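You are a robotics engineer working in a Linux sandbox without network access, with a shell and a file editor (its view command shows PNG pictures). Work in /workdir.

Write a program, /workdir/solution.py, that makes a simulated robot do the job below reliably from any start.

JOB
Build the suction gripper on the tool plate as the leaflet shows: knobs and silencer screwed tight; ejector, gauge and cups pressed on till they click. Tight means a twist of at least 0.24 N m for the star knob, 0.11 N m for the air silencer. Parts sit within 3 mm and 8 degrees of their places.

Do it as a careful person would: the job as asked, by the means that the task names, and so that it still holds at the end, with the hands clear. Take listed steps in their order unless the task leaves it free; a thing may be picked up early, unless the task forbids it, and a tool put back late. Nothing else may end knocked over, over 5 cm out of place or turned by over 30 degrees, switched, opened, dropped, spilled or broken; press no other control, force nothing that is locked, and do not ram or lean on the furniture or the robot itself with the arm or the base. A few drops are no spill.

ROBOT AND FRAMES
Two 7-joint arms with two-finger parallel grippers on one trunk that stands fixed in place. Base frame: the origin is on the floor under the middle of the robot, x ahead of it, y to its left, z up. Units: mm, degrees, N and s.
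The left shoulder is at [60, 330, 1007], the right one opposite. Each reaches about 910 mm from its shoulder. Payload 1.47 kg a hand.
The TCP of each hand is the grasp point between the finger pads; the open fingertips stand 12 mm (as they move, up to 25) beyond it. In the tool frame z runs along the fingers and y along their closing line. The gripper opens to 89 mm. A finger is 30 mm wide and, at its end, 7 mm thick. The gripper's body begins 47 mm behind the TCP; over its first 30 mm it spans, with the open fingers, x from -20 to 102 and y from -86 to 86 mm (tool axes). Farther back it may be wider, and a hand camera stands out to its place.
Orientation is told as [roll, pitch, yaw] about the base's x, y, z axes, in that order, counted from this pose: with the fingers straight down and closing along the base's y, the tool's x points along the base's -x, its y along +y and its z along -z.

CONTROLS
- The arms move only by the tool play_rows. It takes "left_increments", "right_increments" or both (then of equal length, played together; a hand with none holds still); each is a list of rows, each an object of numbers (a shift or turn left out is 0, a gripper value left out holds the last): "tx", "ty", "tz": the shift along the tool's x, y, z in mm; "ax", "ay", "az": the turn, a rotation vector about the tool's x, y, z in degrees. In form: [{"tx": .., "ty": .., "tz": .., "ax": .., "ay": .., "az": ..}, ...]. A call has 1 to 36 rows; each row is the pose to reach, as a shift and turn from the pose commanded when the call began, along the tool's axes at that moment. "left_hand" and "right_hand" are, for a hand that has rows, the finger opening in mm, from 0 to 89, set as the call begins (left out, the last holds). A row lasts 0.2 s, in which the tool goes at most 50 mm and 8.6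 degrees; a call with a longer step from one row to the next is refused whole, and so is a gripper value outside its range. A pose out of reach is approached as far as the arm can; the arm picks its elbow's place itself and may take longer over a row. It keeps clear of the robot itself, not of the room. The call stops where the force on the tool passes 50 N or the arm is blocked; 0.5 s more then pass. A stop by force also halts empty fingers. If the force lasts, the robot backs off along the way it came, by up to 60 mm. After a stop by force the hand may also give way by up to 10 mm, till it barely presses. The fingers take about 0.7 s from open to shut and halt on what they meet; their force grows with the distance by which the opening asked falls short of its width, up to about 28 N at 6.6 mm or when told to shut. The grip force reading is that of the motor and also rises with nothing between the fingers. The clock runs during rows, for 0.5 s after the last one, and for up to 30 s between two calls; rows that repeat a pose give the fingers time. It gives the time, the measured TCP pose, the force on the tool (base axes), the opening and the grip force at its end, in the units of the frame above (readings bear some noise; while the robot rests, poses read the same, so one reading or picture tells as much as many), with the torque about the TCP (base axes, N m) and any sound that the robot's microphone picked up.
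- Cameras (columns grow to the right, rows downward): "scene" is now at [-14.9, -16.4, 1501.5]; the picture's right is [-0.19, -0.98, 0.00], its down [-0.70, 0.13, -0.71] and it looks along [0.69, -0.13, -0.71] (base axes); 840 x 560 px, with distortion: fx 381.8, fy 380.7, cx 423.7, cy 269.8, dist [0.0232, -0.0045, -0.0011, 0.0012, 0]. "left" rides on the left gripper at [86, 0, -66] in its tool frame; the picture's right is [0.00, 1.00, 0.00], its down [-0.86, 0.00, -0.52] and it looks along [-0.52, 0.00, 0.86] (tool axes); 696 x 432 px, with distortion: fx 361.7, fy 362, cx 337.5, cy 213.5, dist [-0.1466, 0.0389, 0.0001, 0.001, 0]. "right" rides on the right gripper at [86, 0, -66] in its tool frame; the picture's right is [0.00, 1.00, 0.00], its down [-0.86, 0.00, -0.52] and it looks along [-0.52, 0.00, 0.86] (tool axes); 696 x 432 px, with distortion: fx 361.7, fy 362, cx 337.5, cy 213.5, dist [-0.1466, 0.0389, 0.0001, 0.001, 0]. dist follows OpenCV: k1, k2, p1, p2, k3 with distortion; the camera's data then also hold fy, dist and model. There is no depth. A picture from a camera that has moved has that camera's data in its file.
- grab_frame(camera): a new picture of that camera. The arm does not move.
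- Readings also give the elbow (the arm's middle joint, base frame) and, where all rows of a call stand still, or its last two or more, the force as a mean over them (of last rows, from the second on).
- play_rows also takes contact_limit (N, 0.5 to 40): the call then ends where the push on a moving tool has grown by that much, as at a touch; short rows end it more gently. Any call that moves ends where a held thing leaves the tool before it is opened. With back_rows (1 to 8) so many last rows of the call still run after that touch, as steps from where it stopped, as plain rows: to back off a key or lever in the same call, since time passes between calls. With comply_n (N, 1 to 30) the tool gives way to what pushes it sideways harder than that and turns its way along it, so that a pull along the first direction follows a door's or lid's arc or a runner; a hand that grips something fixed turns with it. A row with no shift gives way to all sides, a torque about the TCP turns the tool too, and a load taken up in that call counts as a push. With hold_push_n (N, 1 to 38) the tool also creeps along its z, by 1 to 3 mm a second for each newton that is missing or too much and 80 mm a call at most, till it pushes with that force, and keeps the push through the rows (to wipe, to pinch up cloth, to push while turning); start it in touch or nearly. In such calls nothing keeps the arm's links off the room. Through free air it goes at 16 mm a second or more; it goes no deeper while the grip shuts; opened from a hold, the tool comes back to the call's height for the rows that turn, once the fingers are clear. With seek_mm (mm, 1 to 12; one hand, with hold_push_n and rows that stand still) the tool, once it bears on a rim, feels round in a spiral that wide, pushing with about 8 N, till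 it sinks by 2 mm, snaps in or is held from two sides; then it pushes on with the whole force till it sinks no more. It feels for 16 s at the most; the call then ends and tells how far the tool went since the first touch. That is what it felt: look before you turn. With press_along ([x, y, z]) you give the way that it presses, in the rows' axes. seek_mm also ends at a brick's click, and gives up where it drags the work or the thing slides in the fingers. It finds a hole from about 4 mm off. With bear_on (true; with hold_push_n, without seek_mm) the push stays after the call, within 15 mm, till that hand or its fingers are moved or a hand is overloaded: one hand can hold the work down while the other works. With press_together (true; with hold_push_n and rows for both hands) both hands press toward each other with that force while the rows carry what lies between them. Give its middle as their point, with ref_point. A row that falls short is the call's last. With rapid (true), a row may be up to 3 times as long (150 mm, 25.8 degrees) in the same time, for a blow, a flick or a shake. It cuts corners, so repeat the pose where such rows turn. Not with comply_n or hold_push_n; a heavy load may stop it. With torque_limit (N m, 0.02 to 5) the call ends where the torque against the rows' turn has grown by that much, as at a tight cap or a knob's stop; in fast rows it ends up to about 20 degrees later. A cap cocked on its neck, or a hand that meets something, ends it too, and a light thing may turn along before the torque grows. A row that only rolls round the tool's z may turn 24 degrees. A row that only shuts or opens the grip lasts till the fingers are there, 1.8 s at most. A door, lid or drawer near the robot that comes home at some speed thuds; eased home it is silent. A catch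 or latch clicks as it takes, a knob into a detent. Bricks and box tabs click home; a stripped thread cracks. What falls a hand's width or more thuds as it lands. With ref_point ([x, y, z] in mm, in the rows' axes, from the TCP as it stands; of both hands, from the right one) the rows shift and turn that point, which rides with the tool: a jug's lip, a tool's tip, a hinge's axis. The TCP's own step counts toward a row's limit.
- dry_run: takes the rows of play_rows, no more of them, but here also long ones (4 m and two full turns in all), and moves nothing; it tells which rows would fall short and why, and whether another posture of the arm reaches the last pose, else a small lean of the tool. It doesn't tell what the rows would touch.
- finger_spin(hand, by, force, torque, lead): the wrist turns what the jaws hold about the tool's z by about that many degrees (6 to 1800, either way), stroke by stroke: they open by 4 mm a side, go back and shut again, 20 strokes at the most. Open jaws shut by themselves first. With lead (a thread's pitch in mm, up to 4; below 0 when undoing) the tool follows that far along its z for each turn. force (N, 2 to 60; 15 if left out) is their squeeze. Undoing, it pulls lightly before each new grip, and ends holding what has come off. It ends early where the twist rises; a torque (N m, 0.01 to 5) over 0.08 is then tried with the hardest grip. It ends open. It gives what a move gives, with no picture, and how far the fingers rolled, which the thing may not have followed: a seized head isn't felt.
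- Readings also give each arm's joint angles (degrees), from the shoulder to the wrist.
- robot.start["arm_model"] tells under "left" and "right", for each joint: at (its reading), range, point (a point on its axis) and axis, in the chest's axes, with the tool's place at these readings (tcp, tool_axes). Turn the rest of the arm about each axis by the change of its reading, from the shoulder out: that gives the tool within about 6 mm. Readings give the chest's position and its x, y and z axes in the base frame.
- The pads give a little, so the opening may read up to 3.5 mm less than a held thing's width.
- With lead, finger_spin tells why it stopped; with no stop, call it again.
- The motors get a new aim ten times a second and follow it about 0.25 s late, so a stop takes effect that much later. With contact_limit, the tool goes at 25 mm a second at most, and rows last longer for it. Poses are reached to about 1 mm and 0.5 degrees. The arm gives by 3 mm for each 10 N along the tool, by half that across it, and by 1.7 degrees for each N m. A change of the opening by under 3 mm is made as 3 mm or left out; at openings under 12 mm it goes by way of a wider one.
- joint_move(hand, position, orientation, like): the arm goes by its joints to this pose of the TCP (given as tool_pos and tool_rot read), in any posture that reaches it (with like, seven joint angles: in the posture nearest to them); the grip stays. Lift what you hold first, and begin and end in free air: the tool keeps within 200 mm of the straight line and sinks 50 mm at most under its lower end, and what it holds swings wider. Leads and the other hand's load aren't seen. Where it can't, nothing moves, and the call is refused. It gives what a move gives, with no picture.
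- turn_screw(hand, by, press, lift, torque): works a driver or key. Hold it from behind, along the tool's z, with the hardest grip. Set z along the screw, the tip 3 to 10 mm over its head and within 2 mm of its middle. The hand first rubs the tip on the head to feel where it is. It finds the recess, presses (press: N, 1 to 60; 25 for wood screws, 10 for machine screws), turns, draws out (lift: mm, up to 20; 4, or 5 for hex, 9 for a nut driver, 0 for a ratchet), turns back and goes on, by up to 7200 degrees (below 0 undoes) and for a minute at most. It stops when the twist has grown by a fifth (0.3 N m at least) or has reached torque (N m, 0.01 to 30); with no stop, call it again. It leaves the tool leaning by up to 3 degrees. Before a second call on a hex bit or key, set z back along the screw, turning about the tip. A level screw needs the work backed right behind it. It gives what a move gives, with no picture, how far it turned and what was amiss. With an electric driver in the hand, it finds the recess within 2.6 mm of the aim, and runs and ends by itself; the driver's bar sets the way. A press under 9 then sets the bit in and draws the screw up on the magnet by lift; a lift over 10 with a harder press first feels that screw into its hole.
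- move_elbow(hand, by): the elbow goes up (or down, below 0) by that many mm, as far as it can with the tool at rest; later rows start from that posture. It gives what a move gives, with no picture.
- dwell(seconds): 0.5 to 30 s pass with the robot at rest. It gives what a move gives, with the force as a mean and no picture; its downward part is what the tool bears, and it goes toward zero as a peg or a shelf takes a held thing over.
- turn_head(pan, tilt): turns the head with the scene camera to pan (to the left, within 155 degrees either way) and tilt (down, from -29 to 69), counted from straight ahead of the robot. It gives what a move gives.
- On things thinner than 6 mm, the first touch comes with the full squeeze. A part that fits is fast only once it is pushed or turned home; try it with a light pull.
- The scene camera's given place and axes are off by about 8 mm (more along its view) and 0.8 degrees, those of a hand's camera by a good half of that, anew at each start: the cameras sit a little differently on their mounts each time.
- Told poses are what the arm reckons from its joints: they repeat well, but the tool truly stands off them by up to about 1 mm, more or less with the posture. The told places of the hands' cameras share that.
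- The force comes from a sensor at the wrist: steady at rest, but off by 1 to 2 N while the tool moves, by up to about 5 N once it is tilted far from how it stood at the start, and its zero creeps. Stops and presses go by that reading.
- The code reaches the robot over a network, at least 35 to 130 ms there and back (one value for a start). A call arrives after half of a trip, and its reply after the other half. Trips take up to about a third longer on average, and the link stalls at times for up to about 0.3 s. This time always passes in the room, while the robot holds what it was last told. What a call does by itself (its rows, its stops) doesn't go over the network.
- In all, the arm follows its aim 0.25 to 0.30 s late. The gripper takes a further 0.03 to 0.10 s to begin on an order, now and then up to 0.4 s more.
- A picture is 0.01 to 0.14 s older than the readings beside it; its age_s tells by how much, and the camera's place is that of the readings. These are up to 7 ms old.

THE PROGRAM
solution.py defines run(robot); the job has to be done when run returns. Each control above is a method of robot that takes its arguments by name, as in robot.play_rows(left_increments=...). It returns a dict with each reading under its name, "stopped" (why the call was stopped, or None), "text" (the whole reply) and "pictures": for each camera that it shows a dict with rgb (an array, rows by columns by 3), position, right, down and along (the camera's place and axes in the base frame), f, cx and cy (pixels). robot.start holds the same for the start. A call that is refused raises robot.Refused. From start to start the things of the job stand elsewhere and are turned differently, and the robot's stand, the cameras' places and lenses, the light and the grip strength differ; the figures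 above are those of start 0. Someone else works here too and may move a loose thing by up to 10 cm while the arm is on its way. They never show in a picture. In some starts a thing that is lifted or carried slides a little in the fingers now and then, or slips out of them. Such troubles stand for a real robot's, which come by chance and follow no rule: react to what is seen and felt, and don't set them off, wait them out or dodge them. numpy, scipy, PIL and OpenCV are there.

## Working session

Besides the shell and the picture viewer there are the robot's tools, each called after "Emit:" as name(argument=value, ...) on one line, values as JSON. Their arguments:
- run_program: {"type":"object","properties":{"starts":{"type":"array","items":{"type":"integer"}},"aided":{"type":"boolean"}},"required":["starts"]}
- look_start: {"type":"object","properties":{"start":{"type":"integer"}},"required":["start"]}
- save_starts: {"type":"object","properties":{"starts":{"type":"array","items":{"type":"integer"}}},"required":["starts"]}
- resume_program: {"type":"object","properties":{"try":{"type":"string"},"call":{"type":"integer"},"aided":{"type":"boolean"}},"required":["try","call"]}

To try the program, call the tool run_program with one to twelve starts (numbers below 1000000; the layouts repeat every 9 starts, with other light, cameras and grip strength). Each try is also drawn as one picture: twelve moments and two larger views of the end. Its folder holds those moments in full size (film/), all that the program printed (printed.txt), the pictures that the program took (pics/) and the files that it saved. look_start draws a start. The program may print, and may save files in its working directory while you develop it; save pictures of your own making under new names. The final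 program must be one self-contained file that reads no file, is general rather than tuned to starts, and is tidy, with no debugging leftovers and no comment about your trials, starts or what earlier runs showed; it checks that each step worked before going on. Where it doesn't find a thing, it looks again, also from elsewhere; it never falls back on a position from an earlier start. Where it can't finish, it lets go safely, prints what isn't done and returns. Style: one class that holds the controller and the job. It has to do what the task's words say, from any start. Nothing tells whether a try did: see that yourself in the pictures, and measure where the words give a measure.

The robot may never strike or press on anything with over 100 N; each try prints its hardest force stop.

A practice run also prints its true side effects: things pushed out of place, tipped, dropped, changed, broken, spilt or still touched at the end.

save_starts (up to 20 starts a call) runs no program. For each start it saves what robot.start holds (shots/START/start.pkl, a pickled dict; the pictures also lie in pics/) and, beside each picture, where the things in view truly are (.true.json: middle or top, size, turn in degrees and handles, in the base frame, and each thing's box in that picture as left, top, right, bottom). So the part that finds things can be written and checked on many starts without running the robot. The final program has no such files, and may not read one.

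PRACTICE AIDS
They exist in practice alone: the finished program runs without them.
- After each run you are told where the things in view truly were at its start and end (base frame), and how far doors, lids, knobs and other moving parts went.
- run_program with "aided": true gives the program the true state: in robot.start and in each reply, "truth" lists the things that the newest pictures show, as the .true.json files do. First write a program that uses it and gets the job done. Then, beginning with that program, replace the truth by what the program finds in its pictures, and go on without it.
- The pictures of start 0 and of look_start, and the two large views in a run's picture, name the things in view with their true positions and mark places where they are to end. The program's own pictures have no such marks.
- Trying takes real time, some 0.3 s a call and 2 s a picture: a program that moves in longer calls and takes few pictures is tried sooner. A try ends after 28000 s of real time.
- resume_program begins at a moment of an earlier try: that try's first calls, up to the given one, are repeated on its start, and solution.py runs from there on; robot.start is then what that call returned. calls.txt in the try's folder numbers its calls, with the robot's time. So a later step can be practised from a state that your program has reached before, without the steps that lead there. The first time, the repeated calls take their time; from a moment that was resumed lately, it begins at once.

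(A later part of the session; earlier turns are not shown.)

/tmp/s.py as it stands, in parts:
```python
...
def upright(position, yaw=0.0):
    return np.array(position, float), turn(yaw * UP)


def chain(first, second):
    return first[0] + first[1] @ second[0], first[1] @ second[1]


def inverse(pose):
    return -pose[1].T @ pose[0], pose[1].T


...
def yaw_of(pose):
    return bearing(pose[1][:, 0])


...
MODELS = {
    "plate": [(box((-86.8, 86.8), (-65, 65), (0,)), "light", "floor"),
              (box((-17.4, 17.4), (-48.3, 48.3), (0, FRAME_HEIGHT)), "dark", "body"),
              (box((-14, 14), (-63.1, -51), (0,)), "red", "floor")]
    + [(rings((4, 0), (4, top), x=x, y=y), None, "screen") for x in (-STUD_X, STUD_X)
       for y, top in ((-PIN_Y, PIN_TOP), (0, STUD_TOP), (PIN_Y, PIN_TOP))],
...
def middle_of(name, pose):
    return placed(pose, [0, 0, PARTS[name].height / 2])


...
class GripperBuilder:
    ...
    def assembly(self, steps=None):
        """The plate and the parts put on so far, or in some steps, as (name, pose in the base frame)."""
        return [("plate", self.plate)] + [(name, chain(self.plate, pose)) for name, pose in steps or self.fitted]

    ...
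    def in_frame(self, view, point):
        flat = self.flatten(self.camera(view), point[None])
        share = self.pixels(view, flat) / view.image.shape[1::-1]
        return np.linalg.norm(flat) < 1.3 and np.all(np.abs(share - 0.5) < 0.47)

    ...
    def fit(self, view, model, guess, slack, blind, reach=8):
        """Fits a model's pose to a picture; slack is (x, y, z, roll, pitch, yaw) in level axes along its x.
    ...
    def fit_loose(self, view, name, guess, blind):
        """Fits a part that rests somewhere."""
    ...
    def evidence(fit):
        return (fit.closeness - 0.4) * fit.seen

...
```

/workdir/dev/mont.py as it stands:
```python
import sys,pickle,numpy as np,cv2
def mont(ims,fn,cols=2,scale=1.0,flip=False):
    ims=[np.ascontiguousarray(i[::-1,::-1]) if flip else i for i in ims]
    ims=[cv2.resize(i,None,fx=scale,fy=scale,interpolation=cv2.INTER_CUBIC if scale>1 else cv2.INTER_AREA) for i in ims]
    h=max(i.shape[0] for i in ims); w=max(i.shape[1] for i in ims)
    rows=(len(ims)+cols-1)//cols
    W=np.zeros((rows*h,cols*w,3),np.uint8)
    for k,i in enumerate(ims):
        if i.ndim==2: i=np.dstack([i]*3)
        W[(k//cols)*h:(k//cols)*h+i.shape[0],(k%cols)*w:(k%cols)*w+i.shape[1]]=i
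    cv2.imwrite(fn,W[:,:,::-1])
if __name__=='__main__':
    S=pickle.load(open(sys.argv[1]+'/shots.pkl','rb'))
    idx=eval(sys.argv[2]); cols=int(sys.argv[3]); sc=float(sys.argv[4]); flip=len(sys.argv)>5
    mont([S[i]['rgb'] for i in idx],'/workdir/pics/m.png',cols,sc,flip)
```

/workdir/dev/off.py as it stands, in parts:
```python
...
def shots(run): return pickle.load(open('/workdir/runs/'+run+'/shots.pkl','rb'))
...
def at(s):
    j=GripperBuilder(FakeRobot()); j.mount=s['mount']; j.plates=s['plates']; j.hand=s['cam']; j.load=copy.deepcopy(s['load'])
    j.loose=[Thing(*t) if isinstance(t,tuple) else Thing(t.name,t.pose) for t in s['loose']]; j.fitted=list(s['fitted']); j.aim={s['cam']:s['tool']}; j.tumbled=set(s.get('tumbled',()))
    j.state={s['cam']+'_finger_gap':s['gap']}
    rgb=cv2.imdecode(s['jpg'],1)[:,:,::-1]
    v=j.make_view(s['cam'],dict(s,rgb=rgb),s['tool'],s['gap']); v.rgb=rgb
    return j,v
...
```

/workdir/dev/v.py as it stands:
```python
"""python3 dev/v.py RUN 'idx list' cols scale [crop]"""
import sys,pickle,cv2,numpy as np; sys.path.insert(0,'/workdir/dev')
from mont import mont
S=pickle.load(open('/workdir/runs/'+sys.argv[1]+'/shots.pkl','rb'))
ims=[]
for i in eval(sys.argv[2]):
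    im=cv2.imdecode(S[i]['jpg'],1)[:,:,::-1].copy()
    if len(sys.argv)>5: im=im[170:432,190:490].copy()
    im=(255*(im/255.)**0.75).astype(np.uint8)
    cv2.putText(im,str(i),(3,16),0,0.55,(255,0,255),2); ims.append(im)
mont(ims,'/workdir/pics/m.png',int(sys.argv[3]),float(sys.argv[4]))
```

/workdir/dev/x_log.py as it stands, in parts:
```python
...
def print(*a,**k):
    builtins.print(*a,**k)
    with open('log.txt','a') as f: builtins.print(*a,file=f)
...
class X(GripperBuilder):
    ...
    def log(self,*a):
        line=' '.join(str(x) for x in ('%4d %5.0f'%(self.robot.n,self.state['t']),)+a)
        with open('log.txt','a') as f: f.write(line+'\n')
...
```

```bash
cd /workdir; cat src/d_plan.py; cat dev/off.py; cat dev/x_log.py
```

```text
    # ---------------------------------------------------------------- planning

    @staticmethod
    def stretch(hand, tool):
        """How far the wrist is from the shoulder at a tool pose."""
        axis = tool[1][:, 2]
        back = SHOULDER[hand] - (tool[0] - WRIST_BACK * axis)
        along = back @ axis
        return np.hypot(np.linalg.norm(back - along * axis) - WRIST_OFFSET, along)

    def reaches(self, hand, tool, limit=EASY_REACH):
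        return -105 < SIDE[hand] * wrap(heading_of(tool)) < 60 and self.stretch(hand, tool) < limit

    def hand_for(self, point):
        return "left" if point[1] > self.plate[0][1] else "right"

    def within_reach(self, point):
        return (np.linalg.norm((point - SHOULDER[self.hand_for(point)])[:2]) < 885
                and abs(point[1] - self.plate[0][1]) < BENCH_ASIDE)

    @staticmethod
    def awkwardness(hand, point, heading):
        return abs(wrap(heading - bearing(point - SHOULDER[hand]))) / 30

    @staticmethod
    def obstacles(things, near):
        """The points on some things round a place, and one far below it."""
        points = cloud(things)
        return np.vstack([points[np.linalg.norm(points[:, :2] - near[:2], axis=1) < 260], near - 500 * UP])

    def headroom(self, tool, gap, points):
        """The least height of the TCP at which the hand and its load pass well over some points."""
        points = points[np.linalg.norm(points[:, :2] - tool[0][:2], axis=1) < 280]
        bodies = [(tool, low * (1, 0, 1) - high * (0, 1, 0), high) for low, high in hand_boxes(gap)]
        least = self.bench + 100
        if self.load:
            pose, shape = chain(tool, self.load.grip), SKELETONS[self.load.name]
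            bodies.append((shifted(pose, -SAG * UP), shape.min(axis=0), shape.max(axis=0)))
            least = self.bench + MARGIN + SAG + tool[0][2] - bottom_of(self.load.name, pose)
        for (origin, axes), low, high in bodies:
            local, down = (points - origin) @ axes, -axes[2] + 1e-9
            first, second = (low - MARGIN - local) / down, (high + MARGIN - local) / down
            enter, leave = np.minimum(first, second).max(axis=1), np.maximum(first, second).min(axis=1)
            least = max(least, tool[0][2] + leave[enter < leave].max(initial=-np.inf))
        return least

    @staticmethod
    def clearance(tool, gap, points):
        """The least distance from the hand to some points."""
        local = ((points - tool[0]) @ tool[1]).astype(np.float32)
        x, y, z = local[:, 0], np.abs(local[:, 1]), local[:, 2]
        return min(np.max([low[0] - x, x - high[0], low[1] - y, y - high[1], low[2] - z, z - high[2]], axis=0).min()
                   for low, high in hand_boxes(gap))

    @staticmethod
    def part_clearance(name, pose, points):
        """The least distance from a part to some points."""
        local, size = (points - pose[0]) @ pose[1], SKELETONS[name].max(axis=0)
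        aside = (np.linalg.norm(local[:, :2], axis=1) - PARTS[name].width / 2 if PARTS[name].round
                 else (np.abs(local[:, :2]) - size[:2]).max(axis=1))
        return float(np.max([aside, -local[:, 2], local[:, 2] - PARTS[name].height], axis=0).min())

    @staticmethod
    def grip_pose(name, pose, heading, tilt):
        """The tool pose that has a standing part just ahead of the fingers' lowest corner."""
        part = PARTS[name]
        rotation = lean(heading, tilt)
        corner = pose[0] + part.low * UP - turn(heading * UP) @ [2, 0, 0]
        return corner - rotation @ [-15, 0, fingertip(part.width)], rotation

    @staticmethod
    def hold(name, poses, rotation, stem, width):
        """The tool pose that has most of a stem between the pads and keeps the hand off the ground
        in all poses of the part; None if there is none."""
        tip, points = fingertip(width), placed(poses[0], stem)
        middle = points.mean(axis=0)
        spots = box(range(-22, 23, 2), (0,), tip - np.arange(-10, 24, 1.5))
        inside = (points - middle) @ rotation + spots[:, None]
        depth = np.clip(np.minimum(15 - np.abs(inside[..., 0]), tip - inside[..., 2]), 0, 6).mean(axis=1)
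        origins = middle - spots @ rotation.T
        corners = np.vstack([box(*(bounds * (1, 0, 1)).T) for bounds in hand_boxes(width)[[0, 4, 5]]])
        corners = placed(inverse(poses[0]), origins[:, None] + corners @ rotation.T)
        lowest = [placed(pose, corners)[..., 2].min(axis=1) - bottom_of(name, pose) for pose in poses]
        free = np.min(lowest, axis=0) > 1.5
        if not PARTS[name].round and width == FALLS[name].width:
            free &= corners[..., 2].min(axis=1) > FALLS[name].span[0]
        best = np.argmax(free * (depth - 0.01 * np.linalg.norm(spots - (tip - 12) * UP, axis=1)))
        return (origins[best], rotation) if free[best] and depth[best] > 0.9 else None

    @staticmethod
    def headings(name, pose):
        """The headings at which the fingers close across a part whose axis is plumb."""
        if not PARTS[name].round:
            return wrap(yaw_of(pose) + np.array([0, 180]))
        return wrap(yaw_of(pose) + 90 + np.arange(14) * 180 / 7) if name == "knob" else np.arange(-180, 180, 10)

    def tilts_for(self, hand, name, place):
        """The tilts of a hand with which it can work a part at its place."""
        swings = (-STROKE / 2, STROKE / 2) if name in THREADS else (0,) if PARTS[name].round else ()
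        outward = bearing(place[0] - SHOULDER[hand])
        return [tilt for tilt in PARTS[name].tilts
                if all(self.reaches(hand, self.grip_pose(name, shifted(place, 20 * UP), outward + swing, tilt))
                       for swing in swings)]

    def takings(self, hand, name, pose, place):
        """The ways to take a standing part so that it can be put on its place: (cost, tool, width, poses)."""
        tilts = self.tilts_for(hand, name, place)
        for heading in self.headings(name, pose):
            for tilt in tilts:
                there = self.grip_pose(name, place, heading + yaw_of(place) - yaw_of(pose), tilt)
                if name not in ("ejector", "gauge") or self.reaches(hand, there):
                    yield (abs(tilt - PARTS[name].tilts[0]) / 5, self.grip_pose(name, pose, heading, tilt),
                           PARTS[name].width, [pose])

    def stems(self, name, pose):
        """The ways to close the fingers across a part's axis: (heading, points between the pads, width)."""
        fall = FALLS[name]
        headings = self.headings(name, pose) if plumb(pose) else wrap(yaw_of(pose) + np.array([-90, 90]))
        return [(heading, box((x,), (0,), np.linspace(*fall.span, 7)), fall.width)
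                for x in fall.stems for heading in headings]

    def tippings(self, hand, name, pose):
        """The ways to turn a fallen part upright where it is, or from its head to its side."""
        middle, level = PARTS[name].height / 2 * UP, bottom_of(name, pose)
        for heading, stem, width in self.stems(name, pose):
            if not self.reaches(hand, (pose[0], lean(heading, -5)), FULL_REACH):
                continue
            axis = lean(heading, 0)[:, 1]
            needed = np.degrees(np.arctan2(np.cross(pose[1][:, 2], UP) @ axis, pose[1][2, 2]))
            for angle in (needed,) if abs(needed) < 135 and name not in ("bush", "spring") else (90, -90):
                poses = [resting(name, turn(share * angle * axis) @ pose[1], middle, placed(pose, middle), level)
                         for share in np.linspace(0, 1, 7)]
                for mean in (20, 30, 40):
                    tool = self.hold(name, poses, lean(heading, mean - angle / 2), stem, width)
                    if tool:
                        yield abs(mean - 25) / 5, tool, width, poses

    def liftings(self, hand, name, pose):
        """The ways to take a part in any position, only to put it down elsewhere.

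        The fingers may also come askew and turn the part square as they shut.
        """
        part, tilts = PARTS[name], (0, 15, 30) if name == "arm" and standing(pose) else (0, 15, 30, 45, 60)
        across = box((0,), np.linspace(-0.3, 0.3, 7) * part.width, (part.height / 2,))
        if standing(pose) and not part.round:
            grips = [(heading, box((0,), (0,), np.linspace(2, part.height, 7)), part.width)
                     for heading in self.headings(name, pose)]
        else:
            grips = self.stems(name, pose) if part.round else []
        if round(tilt_of(pose)) == 90:
            grips += [(yaw_of(pose) + flip, across, part.height) for flip in (0, 180)]
        for skew in (0,) if part.round and plumb(pose) else (0, 20, -20, 40, -40):
            square = about(pose, middle_of(name, pose), skew)
            for (heading, stem, width), tilt in product(grips, tilts):
                if self.reaches(hand, (pose[0], lean(heading + skew, tilt)), FULL_REACH + 10):
                    tool = self.hold(name, [square], lean(heading + skew, tilt), stem, width)
                    if tool:
                        yield abs(tilt - 30) / 15 + abs(skew) / 4, tool, min(width + 0.8 * abs(skew), 80), [square]

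    def roomiest(self, hand, name, options, points):
        """The best of some ways to take a part among some obstacles; None if the hand reaches none."""
        ranked, best = [], None
        for cost, tool, width, poses in options:
            tools = [chain(pose, chain(inverse(poses[0]), tool)) for pose in poses]
            if all(self.reaches(hand, shifted(each, rise * UP), FULL_REACH) for each in tools for rise in (0, 70)):
                cost += self.awkwardness(hand, tool[0], heading_of(tool))
                cost += max(max(self.stretch(hand, each) for each in tools) - EASY_REACH, 0) / 2
                cost += 10 * sum(apart(tool, old) < 20 and np.linalg.norm(turn_between(old[1], tool[1])) < 18
                                 for old in self.balked)
                ranked += [(cost, tools, width, poses, UP), (cost + 2, tools, width, poses, -tool[1][:, 2])]
        for cost, tools, width, poses, way in sorted(ranked, key=lambda option: option[0]):
            if best and best.merit >= ROOM - cost:
                break
            shifts = [15 * way, 35 * way, 60 * way, 60 * way + 30 * UP]
            stops = tools[::2] + [shifted(tools[0], shift) for shift in shifts]
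            stops += [shifted(tools[-1], rise * UP) for rise in (25, 50) if poses[1:]]
            room = min([self.clearance(stop, width + PLAY, points) for stop in stops]
                       + [self.part_clearance(name, pose, points) + 4
                          for pose in poses[2::2] or [shifted(poses[0], shift) for shift in shifts]])
            merit = min(room, ROOM) + 3 * min(room - 4, 0) - cost
            if best is None or merit > best.merit:
                best = SimpleNamespace(hand=hand, tool=tools[0], width=width, poses=poses, way=way, room=room,
                                       merit=merit)
        return best

    def plan_next(self, name, pose, place, things):
        """The best way to take a standing part for its place, or to tip a fallen one, among some things."""
        middle = middle_of(name, pose)
        hand = self.hand_for(middle)
        options = self.takings(hand, name, pose, place) if standing(pose) else self.tippings(hand, name, pose)
        plan = self.roomiest(hand, name, options, self.obstacles(things, middle))
        if plan:
            plan.purpose = "take" if standing(pose) else "tip"
        return plan

    def plan_shift(self, thing, place):
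        """The best way to take a part that is wanted at a place in order to put it down on a better spot first."""
        middle = middle_of(thing.name, thing.pose)
        hand = self.hand_for(middle)
        plan = self.roomiest(hand, thing.name, self.liftings(hand, thing.name, thing.pose),
                             self.obstacles(self.assembly() + self.stock(but=thing), middle))
        if plan:
            plan.purpose, plan.place, plan.merit = "shift", place, plan.merit - 12
        return plan

    def plan(self, thing, place):
        """What is best done next with a part that is wanted at a place; None if nothing can be."""
        plan = self.plan_next(thing.name, thing.pose, place, self.assembly() + self.stock(but=thing))
        plans = [plan] if plan and plan.room >= 4 else [plan, self.plan_shift(thing, place)]
        return max((plan for plan in plans if plan and plan.room > -6), key=lambda plan: plan.merit, default=None)

    def plan_clearing(self, thing, plan):
        """The pose on the bare bench to which a part is best shifted; None if there is none."""
        spots = placed(self.plate, SPOTS[self.bare & (SIDE[self.hand] * SPOTS[:, 1] > 0)])
        name, held, middle = thing.name, plan.poses[0], middle_of(thing.name, thing.pose)
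        things = self.assembly(STEPS[:3] + self.fitted[3:]) + self.stock(but=thing)
        points, best = cloud(things), SimpleNamespace(merit=-np.inf, pose=None)

        def openness(spot):
            return (min(np.linalg.norm(points[:, :2] - spot[:2], axis=1).min(), 100)
                    - 0.1 * np.linalg.norm((spot - middle)[:2]) - 0.2 * (spot[0] - SHOULDER[self.hand][0]))

        for spot in sorted(spots, key=openness, reverse=True)[:16]:
            near = self.obstacles(things, spot)
            for heading in SIDE[self.hand] * np.array([0, -30, 30, -60, 55, -90]):
                rotation = turn((heading - heading_of(plan.tool)) * UP) @ held[1]
                pose = resting(name, rotation, PARTS[name].height / 2 * UP, spot, self.bench)
                tool = chain(pose, chain(inverse(held), plan.tool))
                if not self.reaches(self.hand, tool) or self.part_clearance(name, pose, near) < 8 or min(
                        self.clearance(shifted(tool, rise * UP), plan.width + PLAY, near) for rise in (0, 30, 60)) < 5:
                    continue
                following = self.plan_next(name, pose, plan.place, things)
                merit = following.merit if following else -50
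                if merit > best.merit:
                    best = SimpleNamespace(merit=merit, pose=pose)
                if merit > ROOM - 4:
                    return pose
        return best.pose

    def plan_place(self, name, grip, place):
        """The pose in which a part that is held with some grip is best put on its place."""
        hand, offset = self.hand, -heading_of(inverse(grip))
        if name in THREADS:
            yaws = [self.first_heading(place) + offset]
        elif name in ("ejector", "gauge", "arm"):
            yaws = [yaw_of(place)] + [yaw_of(place) + 180] * (name == "arm")
        else:
            yaws = np.arange(-180, 180, 10) + offset
        points, options = self.obstacles(self.assembly() + self.stock(), place[0]), []
        for yaw in yaws:
            tool = chain(upright(place[0], yaw), inverse(grip))
            if self.reaches(hand, tool, EASY_REACH + 6):
                room = min(self.clearance(shifted(tool, rise * UP), PARTS[name].width + PLAY, points)
                           for rise in (0, 20, 40))
                options.append((min(room, ROOM) - self.awkwardness(hand, place[0], yaw - offset), yaw))
        if not options:
            raise Trouble(f"the {name} can't be brought to its place")
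        return upright(place[0], max(options)[1])

    def first_heading(self, place):
        """The heading at which the working hand begins a screwing stroke."""
        return bearing(place[0] - SHOULDER[self.hand]) + STROKE / 2
import sys,pickle,json,glob,time,copy; sys.path.insert(0,'/workdir/dev')
from mont import mont
exec(''.join(open(f).read() for f in sorted(glob.glob('/workdir/src/[a-y]_*.py'))))
np.set_printoptions(precision=2,suppress=True,linewidth=170)
def shots(run): return pickle.load(open('/workdir/runs/'+run+'/shots.pkl','rb'))
class FakeRobot:
    Refused=RuntimeError
    start={h+k:v for h in('left','right') for k,v in(('_tool_pos',[0,0,0]),('_tool_rot',[0,0,0]))}
    start['arm_model']=pickle.load(open('/workdir/shots/0/start.pkl','rb'))['arm_model']
def at(s):
    j=GripperBuilder(FakeRobot()); j.mount=s['mount']; j.plates=s['plates']; j.hand=s['cam']; j.load=copy.deepcopy(s['load'])
    j.loose=[Thing(*t) if isinstance(t,tuple) else Thing(t.name,t.pose) for t in s['loose']]; j.fitted=list(s['fitted']); j.aim={s['cam']:s['tool']}; j.tumbled=set(s.get('tumbled',()))
    j.state={s['cam']+'_finger_gap':s['gap']}
    rgb=cv2.imdecode(s['jpg'],1)[:,:,::-1]
    v=j.make_view(s['cam'],dict(s,rgb=rgb),s['tool'],s['gap']); v.rgb=rgb
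    return j,v
def canvas(v,sc=2): return cv2.resize((255*np.clip(v.image/1.7,0,1)**0.7).astype(np.uint8),None,fx=sc,fy=sc,interpolation=cv2.INTER_CUBIC)
def dots(im,px,sc,col,r=0):
    for a in px:
        x,y=((a+.5)*sc-.5).round().astype(int)
        if 0<=x<im.shape[1] and 0<=y<im.shape[0]: cv2.circle(im,(int(x),int(y)),r,col,-1)
def proj(j,v,P): return j.pixels(v,j.flatten(j.camera(v),np.atleast_2d(P)))
def draw(j,v,items,sc=2,im=None):
    im=canvas(v,sc) if im is None else im
    for model,pose in items:
        for sp,a,n,p in j.outline(v,model,pose): dots(im,a,sc,(255,0,255),1 if sc>2 else 0)
    return im
GB=GripperBuilder(FakeRobot())

import pickle,os,time,traceback,builtins,copy,sys
def print(*a,**k):
    builtins.print(*a,**k)
    with open('log.txt','a') as f: builtins.print(*a,file=f)
np.set_printoptions(precision=1,suppress=True,linewidth=200)
class Thing(SimpleNamespace):
    def __init__(s,name=None,pose=None): s.name=name; s.pose=pose
    __eq__=object.__eq__; __hash__=object.__hash__
class Proxy:
    def __init__(s,r): s.r=r; s.n=0; s.start=r.start; s.Refused=r.Refused; s.last={}; s.hist=[]
    def __getattr__(s,k):
        f=getattr(s.r,k)
        def g(**kw):
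            s.n+=1; r=f(**kw)
            if k!='dry_run': s.last=r
            if k!='grab_frame': s.hist.append((s.n,k,kw,{a:b for a,b in r.items() if a not in('pictures','truth')}))
            return r
        return g
def fp(p): return '(%.1f %.1f %.1f y%.0f t%.0f)'%(*p[0],yaw_of(p),tilt_of(p))
class X(GripperBuilder):
    shots=[]; VERB=1; CP={}
    def __init__(self,robot,resume=None):
        if resume: robot.start.setdefault('arm_model',{})
        super().__init__(Proxy(robot)); self.t0=time.time()
        if resume:
            d=pickle.load(open('/workdir/runs/'+resume[0]+'/cp.pkl','rb'))[resume[1]]; d=pickle.loads(d); self.robot.n=d.pop('n'); self.__dict__.update(d); self.t0=time.time()
            self.loose=[Thing(*t) for t in self.loose]
            self.fitted=[next((s for s in STEPS if s[0]==n and np.allclose(s[1][0],p[0])),(n,p)) for n,p in self.fitted]
    def log(self,*a):
        line=' '.join(str(x) for x in ('%4d %5.0f'%(self.robot.n,self.state['t']),)+a)
        with open('log.txt','a') as f: f.write(line+'\n')
    def cp(self,tag):
        d={k:v for k,v in self.__dict__.items() if k not in('robot',)}; d['n']=self.robot.n; d['loose']=self.stock()
        d['state']={k:v for k,v in self.state.items() if k!='pictures'}
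        self.CP[self.robot.n]=pickle.dumps(d); self.log('== cp',tag,'real %.0f cpu %.0f'%(time.time()-self.t0,time.process_time()))
    def truth(self,name=None):
        T=self.robot.last.get('truth') or []
        if isinstance(T,dict): T=T.get('things',T)
        return [t for t in T if name is None or name in t['name']]
    def look(self):
        v=super().look(); shot=self.robot.last['pictures'][self.hand]
        rec={k:x for k,x in shot.items() if k!='rgb'}
        rec.update(jpg=cv2.imencode('.jpg',shot['rgb'][:,:,::-1],[1,95,cv2.IMWRITE_JPEG_SAMPLING_FACTOR,cv2.IMWRITE_JPEG_SAMPLING_FACTOR_444])[1],cam=self.hand,tool=v.tool,gap=v.gap,mount=dict(self.mount),n=self.robot.n,plates=dict(self.plates),load=copy.deepcopy(self.load),fitted=list(self.fitted),loose=self.stock(),tumbled=set(self.tumbled),truth=self.truth(),by=sys._getframe(1).f_code.co_name)
        v.idx=len(self.shots); self.shots.append(rec); return v
    def save(self):
        pickle.dump(self.shots,open('shots.pkl','wb')); pickle.dump(self.CP,open('cp.pkl','wb')); pickle.dump(self.robot.hist,open('hist.pkl','wb'))
    def play(self,paths,gap=None,**o):
        try: r=super().play(paths,gap,**o)
        finally:
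            extra=[x[:160] for x in self.state['text'].split('\n') if not x.startswith(('t:','left_','right_','chest','head','left joints','right joints')) and 'as much as was asked' not in x and 'torque grew' not in x and x.strip() and 'truth' not in x[:8] and 'stops so far' not in x]
            if extra: self.log('   !',extra,self.tool()[0],'by',sys._getframe(2).f_code.co_name,sys._getframe(3).f_code.co_name)
        return r
    def easiest_route(self,goal,gap,sequel):
        t=time.process_time(); self.nst=0; n=self.robot.n; r=super().easiest_route(goal,gap,sequel)
        self.pred=([None]+list(self.postures(r[1]+self.through(r[1][-1],[g for g in sequel[:1] if g is goal]))))[-1] if r[1] else None
        if self.nst>1 or r[0]>2 or self.robot.n>n+1: self.log('   route: tried',self.nst,'dry',self.robot.n-n,'strain %.1f'%r[0],'%.1fs'%(time.process_time()-t),np.round(self.state[self.hand+'_joint angles']).astype(int),'->',None if self.pred is None else self.pred.round().astype(int),'L'*bool(self.load))
        return r
    def strain(self,*a): self.nst+=1; return super().strain(*a)
    def travel(self,*a,**k):
        super().travel(*a,**k); q=np.array(self.state[self.hand+'_joint angles'])
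        if self.pred is not None and np.abs(q-self.pred).max()>30: self.log('   MISPREDICTED',self.pred.round().astype(int),q.round().astype(int))
    def swing_to_rest(self):
        a=np.round(self.state[self.hand+'_joint angles']).astype(int); p=self.here[0]
        try: return super().swing_to_rest()
        finally: self.log('   SWING',self.hand,a,np.round(self.state[self.hand+'_joint angles']).astype(int),p,self.tool()[0],self.state['stopped'],'by',sys._getframe(3).f_code.co_name)
    def feel(self,shift,limit=4.0,step=3.0):
        a=self.here; r=super().feel(shift,limit,step)
        if r: self.log('     felt after %.1f of %.1f'%(np.linalg.norm(self.tool()[0]-a[0]),np.linalg.norm(shift)),'F',self.force())
        return r
    def lower(self,place,grips):
        r=super().lower(place,grips)
        self.log('     lower',*[chain(self.tool(h),g)[0]-place[0] for h,g in grips.items()],'F',self.force(),'gap',self.gap()); return r
    def slide_home(self,part,place,grips):
        n=self.robot.n
        try: return super().slide_home(part,place,grips)
        finally:
            if self.robot.n>n: self.log('     SLID calls',self.robot.n-n,'rise %.1f'%self.rise(place,grips))
    def calibrate(self,s):
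        r=super().calibrate(s); self.log('cal',self.hand,len(s),'%.2f'%r,fp(self.plate)); return r
    def notice(self,view):
        old={id(t):(t,t.pose) for t in self.loose}; t0=time.process_time(); r=super().notice(view); new={id(t):t for t in self.loose}
        f=lambda s,t,p:'%s%s%s%s'%(s,t.name,middle_of(t.name,p).round().astype(int)[:2+int(p[0][2]>780)],'' if standing(p) else 't%.0f'%tilt_of(p))
        ch=[f('+',t,t.pose) for k,t in new.items() if k not in old]+[f('-',t,p) for k,(t,p) in old.items() if k not in new]
        dt=time.process_time()-t0
        if ch or dt>3: self.log('  notice #%d %.1fs'%(view.idx,dt),*ch,'missing',dict(self.missing()) if self.done or len(self.plates)>1 else '')
        return r
    def pick_up(self,thing,plan):
        self.log('  pick' if plan.purpose=='take' else '  '+plan.purpose.upper(),thing.name,fp(thing.pose),plan.hand,'hd %.0f tilt %.0f room %.1f'%(wrap(heading_of(plan.tool)),np.degrees(np.arctan2(plan.tool[1][2,0],-plan.tool[1][2,2])),plan.room),'slant'*int(plan.way[2]<.99),'#%d'%(len(self.shots)-1))
        r=super().pick_up(thing,plan)
        if not r: self.log('  PICK FAILED',self.state['stopped'],self.gap())
        return r
    def grasp(self,*a):
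        r=super().grasp(*a)
        if not r or not a[-1]: self.log('   grasp',r,'gap',self.gap())
        return r
    def set_down(self,pose,way):
        self.log('   set down',fp(pose)); return super().set_down(pose,way)
    def check_load(self,view):
        L=self.load; g=chain(view.tool,L.grip); r=super().check_load(view); q=chain(view.tool,L.grip)
        T=[t for t in self.truth(L.name) if np.linalg.norm(np.array(t['centre'][:2])-q[0][:2])<25]
        tr=''.join(' true %s tilt %s'%(np.array(t['centre'])-q[0]-UP*(37.5 if L.name=='arm' else PARTS[L.name].height/2),t['tilt']) for t in T)
        self.log('   load #%d'%view.idx,q[0]-g[0],'bias %.1f sup %.2f/%d gap %.1f'%(L.bias or 0,r.support,r.seen,self.gap()),tr); return r
    def measure(self,view,place):
        r=super().measure(view,place); self.log('   measure #%d'%view.idx,r[0]-place[0],'%.1f'%wrap(yaw_of(r)-yaw_of(place)),'FAILED'*(r is place),'hd %.0f'%wrap(heading_of(view.tool))); return r
    def locate_arm(self):
        r=super().locate_arm(); self.log('   arm at',fp(r),'#%d'%(len(self.shots)-1),self.lf); return r
    def fit(self,view,model,guess,*a,**k):
        r=super().fit(view,model,guess,*a,**k)
        if sys._getframe(2).f_code.co_name=='locate_arm' or sys._getframe(1).f_code.co_name=='locate_arm':
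            if getattr(self,'lfi',None)!=view.idx or r.closeness>self.lfc: self.lfi=view.idx; self.lfc=r.closeness; self.lf=fp(chain(inverse(self.plate),r.pose))+' %.2f'%r.support
        return r
    def press_home(self,part,place,grips,zero):
        self.fs=[]; self.pg=(place,grips)
        try: return super().press_home(part,place,grips,zero)
        finally: self.log('   press',' '.join(self.fs),'rise %.1f'%self.rise(place,grips))
    def push(self,force,zero):
        r=super().push(force,zero)
        if force: self.fs.append('%.0f/%.1f'%(r,self.rise(*self.pg)))
        return r
    def twist(self,p):
        r=super().twist(p); self.tw.append('%.2f'%r); return r
    def screw_home(self,part,place,z):
        self.tw=[]; self.fs=[]; self.pg=(place,{self.hand:self.load.grip})
        try: return super().screw_home(part,place,z)
        finally: self.log('   screw',self.strokes,' '.join(self.tw[:6]),'|',' '.join(self.tw[-10:]))
    def regain(self,part,place):
        n=self.robot.n; r=super().regain(part,place)
        if self.robot.n>n: self.log('   REGAIN',r is not None)
        return r
    def do_step(self,name,spot):
        self.cp(self.done); self.log('STEP',self.done,name,spot[0]); return super().do_step(name,spot)
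```

```bash
cd /workdir/dev; cat > t52.py <<'E'
from off import *
S=shots('033_start51')
for i in (13,14,15,16,22,23):
    j,v=at(S[i]); nxt=S[i+1]['loose']
    print('shot',i,S[i]['by'])
    for n,p in nxt:
        if n!='arm' or not j.in_frame(v,middle_of(n,p)): continue
        blind=j.blind(v,j.assembly()+[(a,b) for a,b in nxt if b is not p],p[0][2])
        print(' arm',p[0],round(yaw_of(p)))
        for along in (0,-13,13,-22,22,-30,30,-38,38,-45,45,-90,90):
            f=j.fit(v,MODELS['arm'],chain(p,upright([along,0,0])),(8,8,0,0,0,10),blind)
            print('    ',along,'%.1f sup %.2f clo %.2f seen %d ev %.1f'%(chain(inverse(p),f.pose)[0][0],f.support,f.closeness,f.seen,j.evidence(f)))
E
python3 t52.py
```

```text
shot 13 survey
 arm [682.65 123.79 740.73] 170
     0 -0.0 sup 0.67 clo 0.61 seen 123 ev 25.3
     -13 -0.5 sup 0.63 clo 0.56 seen 126 ev 19.9
     13 13.0 sup 0.63 clo 0.57 seen 115 ev 19.6
     -22 -28.4 sup 0.50 clo 0.46 seen 142 ev 8.1
     22 22.0 sup 0.63 clo 0.57 seen 111 ev 19.4
     -30 -27.7 sup 0.50 clo 0.45 seen 141 ev 7.4
     30 30.0 sup 0.62 clo 0.57 seen 112 ev 19.3
     -38 -28.6 sup 0.49 clo 0.45 seen 142 ev 7.7
     38 45.1 sup 1.00 clo 0.88 seen 97 ev 46.3
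     -45 -34.2 sup 0.41 clo 0.37 seen 152 ev -5.1
     45 45.1 sup 1.00 clo 0.88 seen 97 ev 46.3
     -90 -86.0 sup 0.22 clo 0.20 seen 169 ev -33.7
     90 90.0 sup 0.94 clo 0.85 seen 72 ev 32.4
 arm [731.63 218.78 740.73] 1
     0 0.0 sup 1.00 clo 0.86 seen 221 ev 102.1
     -13 -14.9 sup 0.77 clo 0.67 seen 213 ev 57.4
     13 17.8 sup 0.71 clo 0.62 seen 220 ev 48.8
     -22 -25.9 sup 0.75 clo 0.66 seen 204 ev 52.7
     22 21.7 sup 0.71 clo 0.62 seen 217 ev 47.4
     -30 -25.9 sup 0.75 clo 0.66 seen 204 ev 52.8
     30 21.9 sup 0.72 clo 0.62 seen 216 ev 47.6
     -38 -45.1 sup 0.84 clo 0.72 seen 191 ev 61.5
     38 44.7 sup 0.74 clo 0.62 seen 215 ev 47.6
     -45 -45.2 sup 0.84 clo 0.72 seen 192 ev 62.0
     45 44.7 sup 0.74 clo 0.62 seen 215 ev 47.4
     -90 -89.4 sup 0.79 clo 0.71 seen 148 ev 45.4
     90 89.7 sup 0.53 clo 0.44 seen 211 ev 7.4
shot 14 survey
 arm [682.26 123.34 740.73] 170
     0 -0.1 sup 0.67 clo 0.57 seen 192 ev 33.0
     -13 -8.4 sup 0.55 clo 0.48 seen 194 ev 15.5
     13 20.9 sup 0.62 clo 0.55 seen 188 ev 27.7
     -22 -20.0 sup 0.49 clo 0.44 seen 198 ev 8.1
     22 21.0 sup 0.62 clo 0.55 seen 188 ev 27.7
     -30 -27.2 sup 0.48 clo 0.43 seen 200 ev 5.6
     30 32.8 sup 0.66 clo 0.57 seen 184 ev 32.0
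     -38 -44.9 sup 0.48 clo 0.41 seen 208 ev 2.6
     38 44.9 sup 0.99 clo 0.84 seen 184 ev 80.7
     -45 -45.1 sup 0.50 clo 0.42 seen 208 ev 3.8
     45 44.9 sup 0.99 clo 0.84 seen 184 ev 80.7
     -90 -87.1 sup 0.31 clo 0.27 seen 212 ev -28.2
     90 89.9 sup 0.68 clo 0.57 seen 173 ev 29.8
 arm [731.26 218.24 740.73] 1
     0 0.1 sup 1.00 clo 0.90 seen 216 ev 109.1
     -13 -5.5 sup 0.74 clo 0.68 seen 215 ev 60.0
     13 10.7 sup 0.74 clo 0.67 seen 214 ev 58.6
     -22 -20.3 sup 0.72 clo 0.65 seen 212 ev 53.4
     22 25.1 sup 0.69 clo 0.63 seen 213 ev 49.6
     -30 -20.4 sup 0.72 clo 0.65 seen 212 ev 53.4
     30 25.2 sup 0.69 clo 0.63 seen 213 ev 49.6
     -38 -44.8 sup 0.73 clo 0.65 seen 214 ev 54.1
     38 44.9 sup 0.74 clo 0.65 seen 214 ev 53.8
     -45 -44.9 sup 0.73 clo 0.65 seen 214 ev 54.1
     45 44.9 sup 0.74 clo 0.65 seen 214 ev 53.9
     -90 -89.8 sup 0.51 clo 0.46 seen 219 ev 12.2
     90 89.7 sup 0.61 clo 0.54 seen 186 ev 26.3
shot 15 survey
 arm [682.24 123.3  740.73] 170
     0 0.0 sup 0.70 clo 0.59 seen 212 ev 39.3
     -13 -10.4 sup 0.60 clo 0.51 seen 201 ev 21.6
     13 19.6 sup 0.67 clo 0.56 seen 212 ev 34.7
     -22 -23.0 sup 0.55 clo 0.47 seen 193 ev 14.1
     22 19.7 sup 0.67 clo 0.56 seen 212 ev 34.7
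     -30 -28.6 sup 0.54 clo 0.47 seen 188 ev 13.1
     30 30.7 sup 0.68 clo 0.58 seen 212 ev 38.1
     -38 -44.5 sup 0.60 clo 0.51 seen 176 ev 19.6
     38 44.9 sup 0.99 clo 0.81 seen 211 ev 87.1
     -45 -44.5 sup 0.60 clo 0.51 seen 176 ev 19.6
     45 44.9 sup 0.99 clo 0.81 seen 211 ev 87.1
     -90 -89.2 sup 0.48 clo 0.40 seen 133 ev 0.2
     90 89.9 sup 0.68 clo 0.57 seen 212 ev 35.1
 arm [731.64 218.22 740.73] 1
     0 -0.0 sup 1.00 clo 0.90 seen 171 ev 85.2
     -13 -13.0 sup 0.68 clo 0.64 seen 179 ev 42.2
     13 19.4 sup 0.73 clo 0.68 seen 153 ev 42.4
     -22 -22.0 sup 0.66 clo 0.62 seen 187 ev 41.3
     22 23.8 sup 0.75 clo 0.70 seen 144 ev 43.2
     -30 -39.4 sup 0.66 clo 0.61 seen 199 ev 42.0
     30 30.1 sup 0.76 clo 0.71 seen 138 ev 42.6
     -38 -45.1 sup 0.74 clo 0.67 seen 203 ev 53.8
     38 44.8 sup 0.91 clo 0.81 seen 128 ev 52.6
     -45 -45.1 sup 0.74 clo 0.67 seen 203 ev 53.8
     45 44.8 sup 0.91 clo 0.81 seen 128 ev 52.6
     -90 -90.0 sup 0.52 clo 0.47 seen 214 ev 15.7
     90 89.8 sup 0.86 clo 0.79 seen 85 ev 33.0
shot 16 handle
 arm [730.1  217.75 740.73] 1
     0 -0.1 sup 1.00 clo 0.87 seen 268 ev 125.4
     -13 -9.9 sup 0.71 clo 0.64 seen 267 ev 63.6
     13 13.1 sup 0.70 clo 0.63 seen 267 ev 60.9
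     -22 -21.8 sup 0.70 clo 0.64 seen 267 ev 62.8
     22 25.1 sup 0.67 clo 0.61 seen 268 ev 55.5
     -30 -26.2 sup 0.67 clo 0.61 seen 266 ev 55.4
     30 25.1 sup 0.67 clo 0.61 seen 268 ev 55.5
     -38 -41.8 sup 0.63 clo 0.57 seen 267 ev 45.3
     38 45.0 sup 0.70 clo 0.61 seen 269 ev 56.5
     -45 -44.9 sup 0.70 clo 0.62 seen 267 ev 57.7
     45 45.0 sup 0.70 clo 0.61 seen 269 ev 56.5
     -90 -89.9 sup 0.50 clo 0.44 seen 267 ev 10.2
     90 90.0 sup 0.55 clo 0.49 seen 248 ev 22.2
shot 22 view_of
shot 23 handle
 arm [682.57 123.43 740.73] 170
     0 -0.0 sup 0.75 clo 0.58 seen 254 ev 44.5
     -13 -9.1 sup 0.62 clo 0.48 seen 262 ev 20.1
     13 13.0 sup 0.64 clo 0.49 seen 243 ev 22.4
     -22 -18.8 sup 0.56 clo 0.43 seen 277 ev 7.7
     22 22.0 sup 0.65 clo 0.50 seen 241 ev 24.0
     -30 -29.0 sup 0.53 clo 0.40 seen 278 ev 0.5
     30 30.0 sup 0.68 clo 0.52 seen 231 ev 27.2
     -38 -40.3 sup 0.54 clo 0.40 seen 258 ev 0.8
     38 44.9 sup 0.99 clo 0.79 seen 217 ev 83.6
     -45 -45.0 sup 0.58 clo 0.44 seen 254 ev 9.8
     45 44.9 sup 0.99 clo 0.79 seen 217 ev 83.6
     -90 -90.0 sup 0.43 clo 0.31 seen 215 ev -19.7
     90 90.0 sup 0.88 clo 0.67 seen 162 ev 44.5
 arm [731.47 218.29 740.73] 1
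     0 -0.0 sup 1.00 clo 0.90 seen 231 ev 115.3
     -13 -10.7 sup 0.70 clo 0.65 seen 228 ev 56.8
     13 13.2 sup 0.71 clo 0.65 seen 231 ev 58.7
     -22 -23.2 sup 0.70 clo 0.65 seen 216 ev 54.3
     22 17.4 sup 0.71 clo 0.66 seen 231 ev 59.0
     -30 -29.9 sup 0.67 clo 0.62 seen 211 ev 46.4
     30 24.5 sup 0.70 clo 0.65 seen 226 ev 56.0
     -38 -30.1 sup 0.68 clo 0.62 seen 208 ev 46.2
     38 36.3 sup 0.70 clo 0.64 seen 221 ev 53.3
     -45 -45.1 sup 0.80 clo 0.73 seen 180 ev 59.1
     45 44.8 sup 0.85 clo 0.74 seen 218 ev 74.9
     -90 -90.1 sup 0.66 clo 0.60 seen 134 ev 27.0
     90 89.9 sup 0.76 clo 0.69 seen 177 ev 51.6
```

```bash
cd /workdir; python3 - <<'E'
import glob,re,collections
D=collections.defaultdict(list)
for f in sorted(glob.glob('runs/0[23]*_start*/log.txt')):
    if int(f[5:8])<24: continue
    cur=None
    for l in open(f):
        m=re.search(r'STEP \d+ (\w+)',l)
        if m: cur=m.group(1)
        m=re.search(r'  pick (\w+)',l)
        if m: cur=m.group(1)
        m=re.search(r'load #(\d+).* sup ([\d.]+)/(\d+)',l)
        if m: D[cur].append((float(m.group(2)),int(m.group(3)),f[5:-8],m.group(1)))
for k,v in D.items():
    v.sort(); print(k,len(v),v[:7],v[len(v)//2][0])
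E
cd dev; cat > t53.py <<'E'
from off import *
S=shots('033_start51')
j,v=at(S[23]); n,p=[x for x in S[24]['loose'] if x[0]=='arm'][0]
t=time.time(); j.fit_loose(v,n,p,j.blind(v)); print(time.time()-t)
t=time.time(); j.fit_loose(v,n,p,j.blind(v)); print(time.time()-t)
E
python3 t53.py
```

```text
arm 307 [(0.54, 146, '033_start51', '25'), (0.55, 149, '033_start51', '26'), (0.61, 144, '033_start52', '22'), (0.68, 139, '033_start52', '30'), (0.8, 141, '031_start33', '26'), (0.84, 147, '033_start60', '26'), (0.84, 184, '031_start31', '27')] 0.99
knob 285 [(0.68, 109, '024_start4', '26'), (0.68, 112, '024_start4', '25'), (0.68, 117, '032_start36', '39'), (0.69, 124, '032_start41', '47'), (0.69, 127, '031_start23', '46'), (0.71, 107, '024_start4', '27'), (0.73, 112, '024_start4', '24')] 0.89
ejector 148 [(0.61, 271, '031_start32', '19'), (0.69, 242, '032_start36', '19'), (0.71, 233, '033_start55', '26'), (0.71, 239, '031_start30', '19'), (0.71, 246, '028_start8', '18'), (0.73, 230, '033_start57', '19'), (0.74, 230, '033_start57', '18')] 0.85
silencer 133 [(0.41, 61, '029_start16', '44'), (0.44, 54, '031_start36', '66'), (0.44, 54, '033_start54', '48'), (0.46, 50, '032_start42', '53'), (0.46, 59, '032_start33', '46'), (0.47, 53, '029_start9', '52'), (0.48, 48, '029_start10', '63')] 0.66
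gauge 128 [(0.5, 82, '029_start17', '51'), (0.52, 86, '032_start44', '50'), (0.54, 84, '033_start53', '50'), (0.54, 85, '030_start26', '51'), (0.55, 83, '031_start35', '53'), (0.55, 85, '033_start53', '51'), (0.56, 87, '032_start44', '51')] 0.94
bush 512 [(0.42, 71, '028_start6', '68'), (0.45, 71, '030_start24', '65'), (0.45, 74, '031_start30', '63'), (0.46, 71, '028_start6', '72'), (0.46, 71, '031_start37', '66'), (0.48, 71, '033_start55', '71'), (0.49, 72, '028_start7', '102')] 0.81
spring 500 [(0.6, 35, '028_start6', '85'), (0.64, 36, '033_start55', '87'), (0.67, 33, '030_start22', '73'), (0.68, 34, '033_start55', '75'), (0.68, 38, '030_start27', '85'), (0.69, 32, '033_start50', '85'), (0.69, 35, '029_start12', '85')] 0.91
cup 500 [(0.12, 88, '030_start23', '87'), (0.49, 87, '032_start46', '98'), (0.51, 91, '029_start10', '112'), (0.52, 84, '032_start45', '90'), (0.52, 84, '032_start45', '94'), (0.52, 94, '032_start45', '98'), (0.53, 83, '032_start45', '95')] 0.92
0.16841673851013184
0.14998531341552734
```

```bash
cd /workdir; grep -nE "arm" runs/033_start52/log.txt | cut -c1-220 | head -30; grep -n "load #" runs/033_start52/log.txt | head -8; python3 dev/v.py 033_start52 "[21,22,23,30]" 2 1
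```

```text
8:  36    50   notice #13 0.5s +gauge[825 396] +silencer[892 187] +arm[694 241] +arm[717 122] +ejector[686 340] missing {'knob': 2}
20:  81   107 STEP 1 arm [70.  0.  0.]
21:  84   112   pick arm (718.1 122.2 739.5 y18 t0) left hd 18 tilt 25 room 14.5  #20
29: 113   161    arm at (-70.0 0.0 0.0 y-90 t0) #24 (-70.1 0.8 -0.4 y-90 t0) 0.95
36: 143   215    arm at (70.0 0.0 0.0 y-90 t0) #27 (70.4 1.0 0.2 y-90 t0) 0.97
38: 143   215 STEP 2 arm [-70.   0.   0.]
39: 146   219   pick arm (694.6 242.1 739.5 y2 t0) left hd 2 tilt 25 room 44.8  #28
46: 173   259    arm at (-70.0 0.0 0.0 y-90 t0) #32 (-70.2 0.6 -0.2 y-90 t0) 0.95
13:  56    74    load #18 [ 0.1 -0.2 -0. ] bias -1.2 sup 0.81/217 gap 28.1 
14:  59    80    load #19 [-0.  -0.1  0. ] bias -1.2 sup 0.89/214 gap 28.1 
22:  95   124    load #22 [-0.  -0.2 -0. ] bias -1.5 sup 0.61/144 gap 30.1 
23:  98   129    load #23 [ 0.1 -0.   0. ] bias -1.5 sup 0.90/144 gap 30.1 
40: 157   231    load #30 [ 0.  -0.1  0. ] bias -1.5 sup 0.68/139 gap 30.1 
41: 160   236    load #31 [0. 0. 0.] bias -1.5 sup 0.91/140 gap 30.1 
50: 187   276    load #35 [ 0.2 -0.   0. ] bias -1.5 sup 0.86/127 gap 34.4 
51: 190   283    load #36 [-0.1 -0.   0. ] bias -1.5 sup 0.88/127 gap 34.4 
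```

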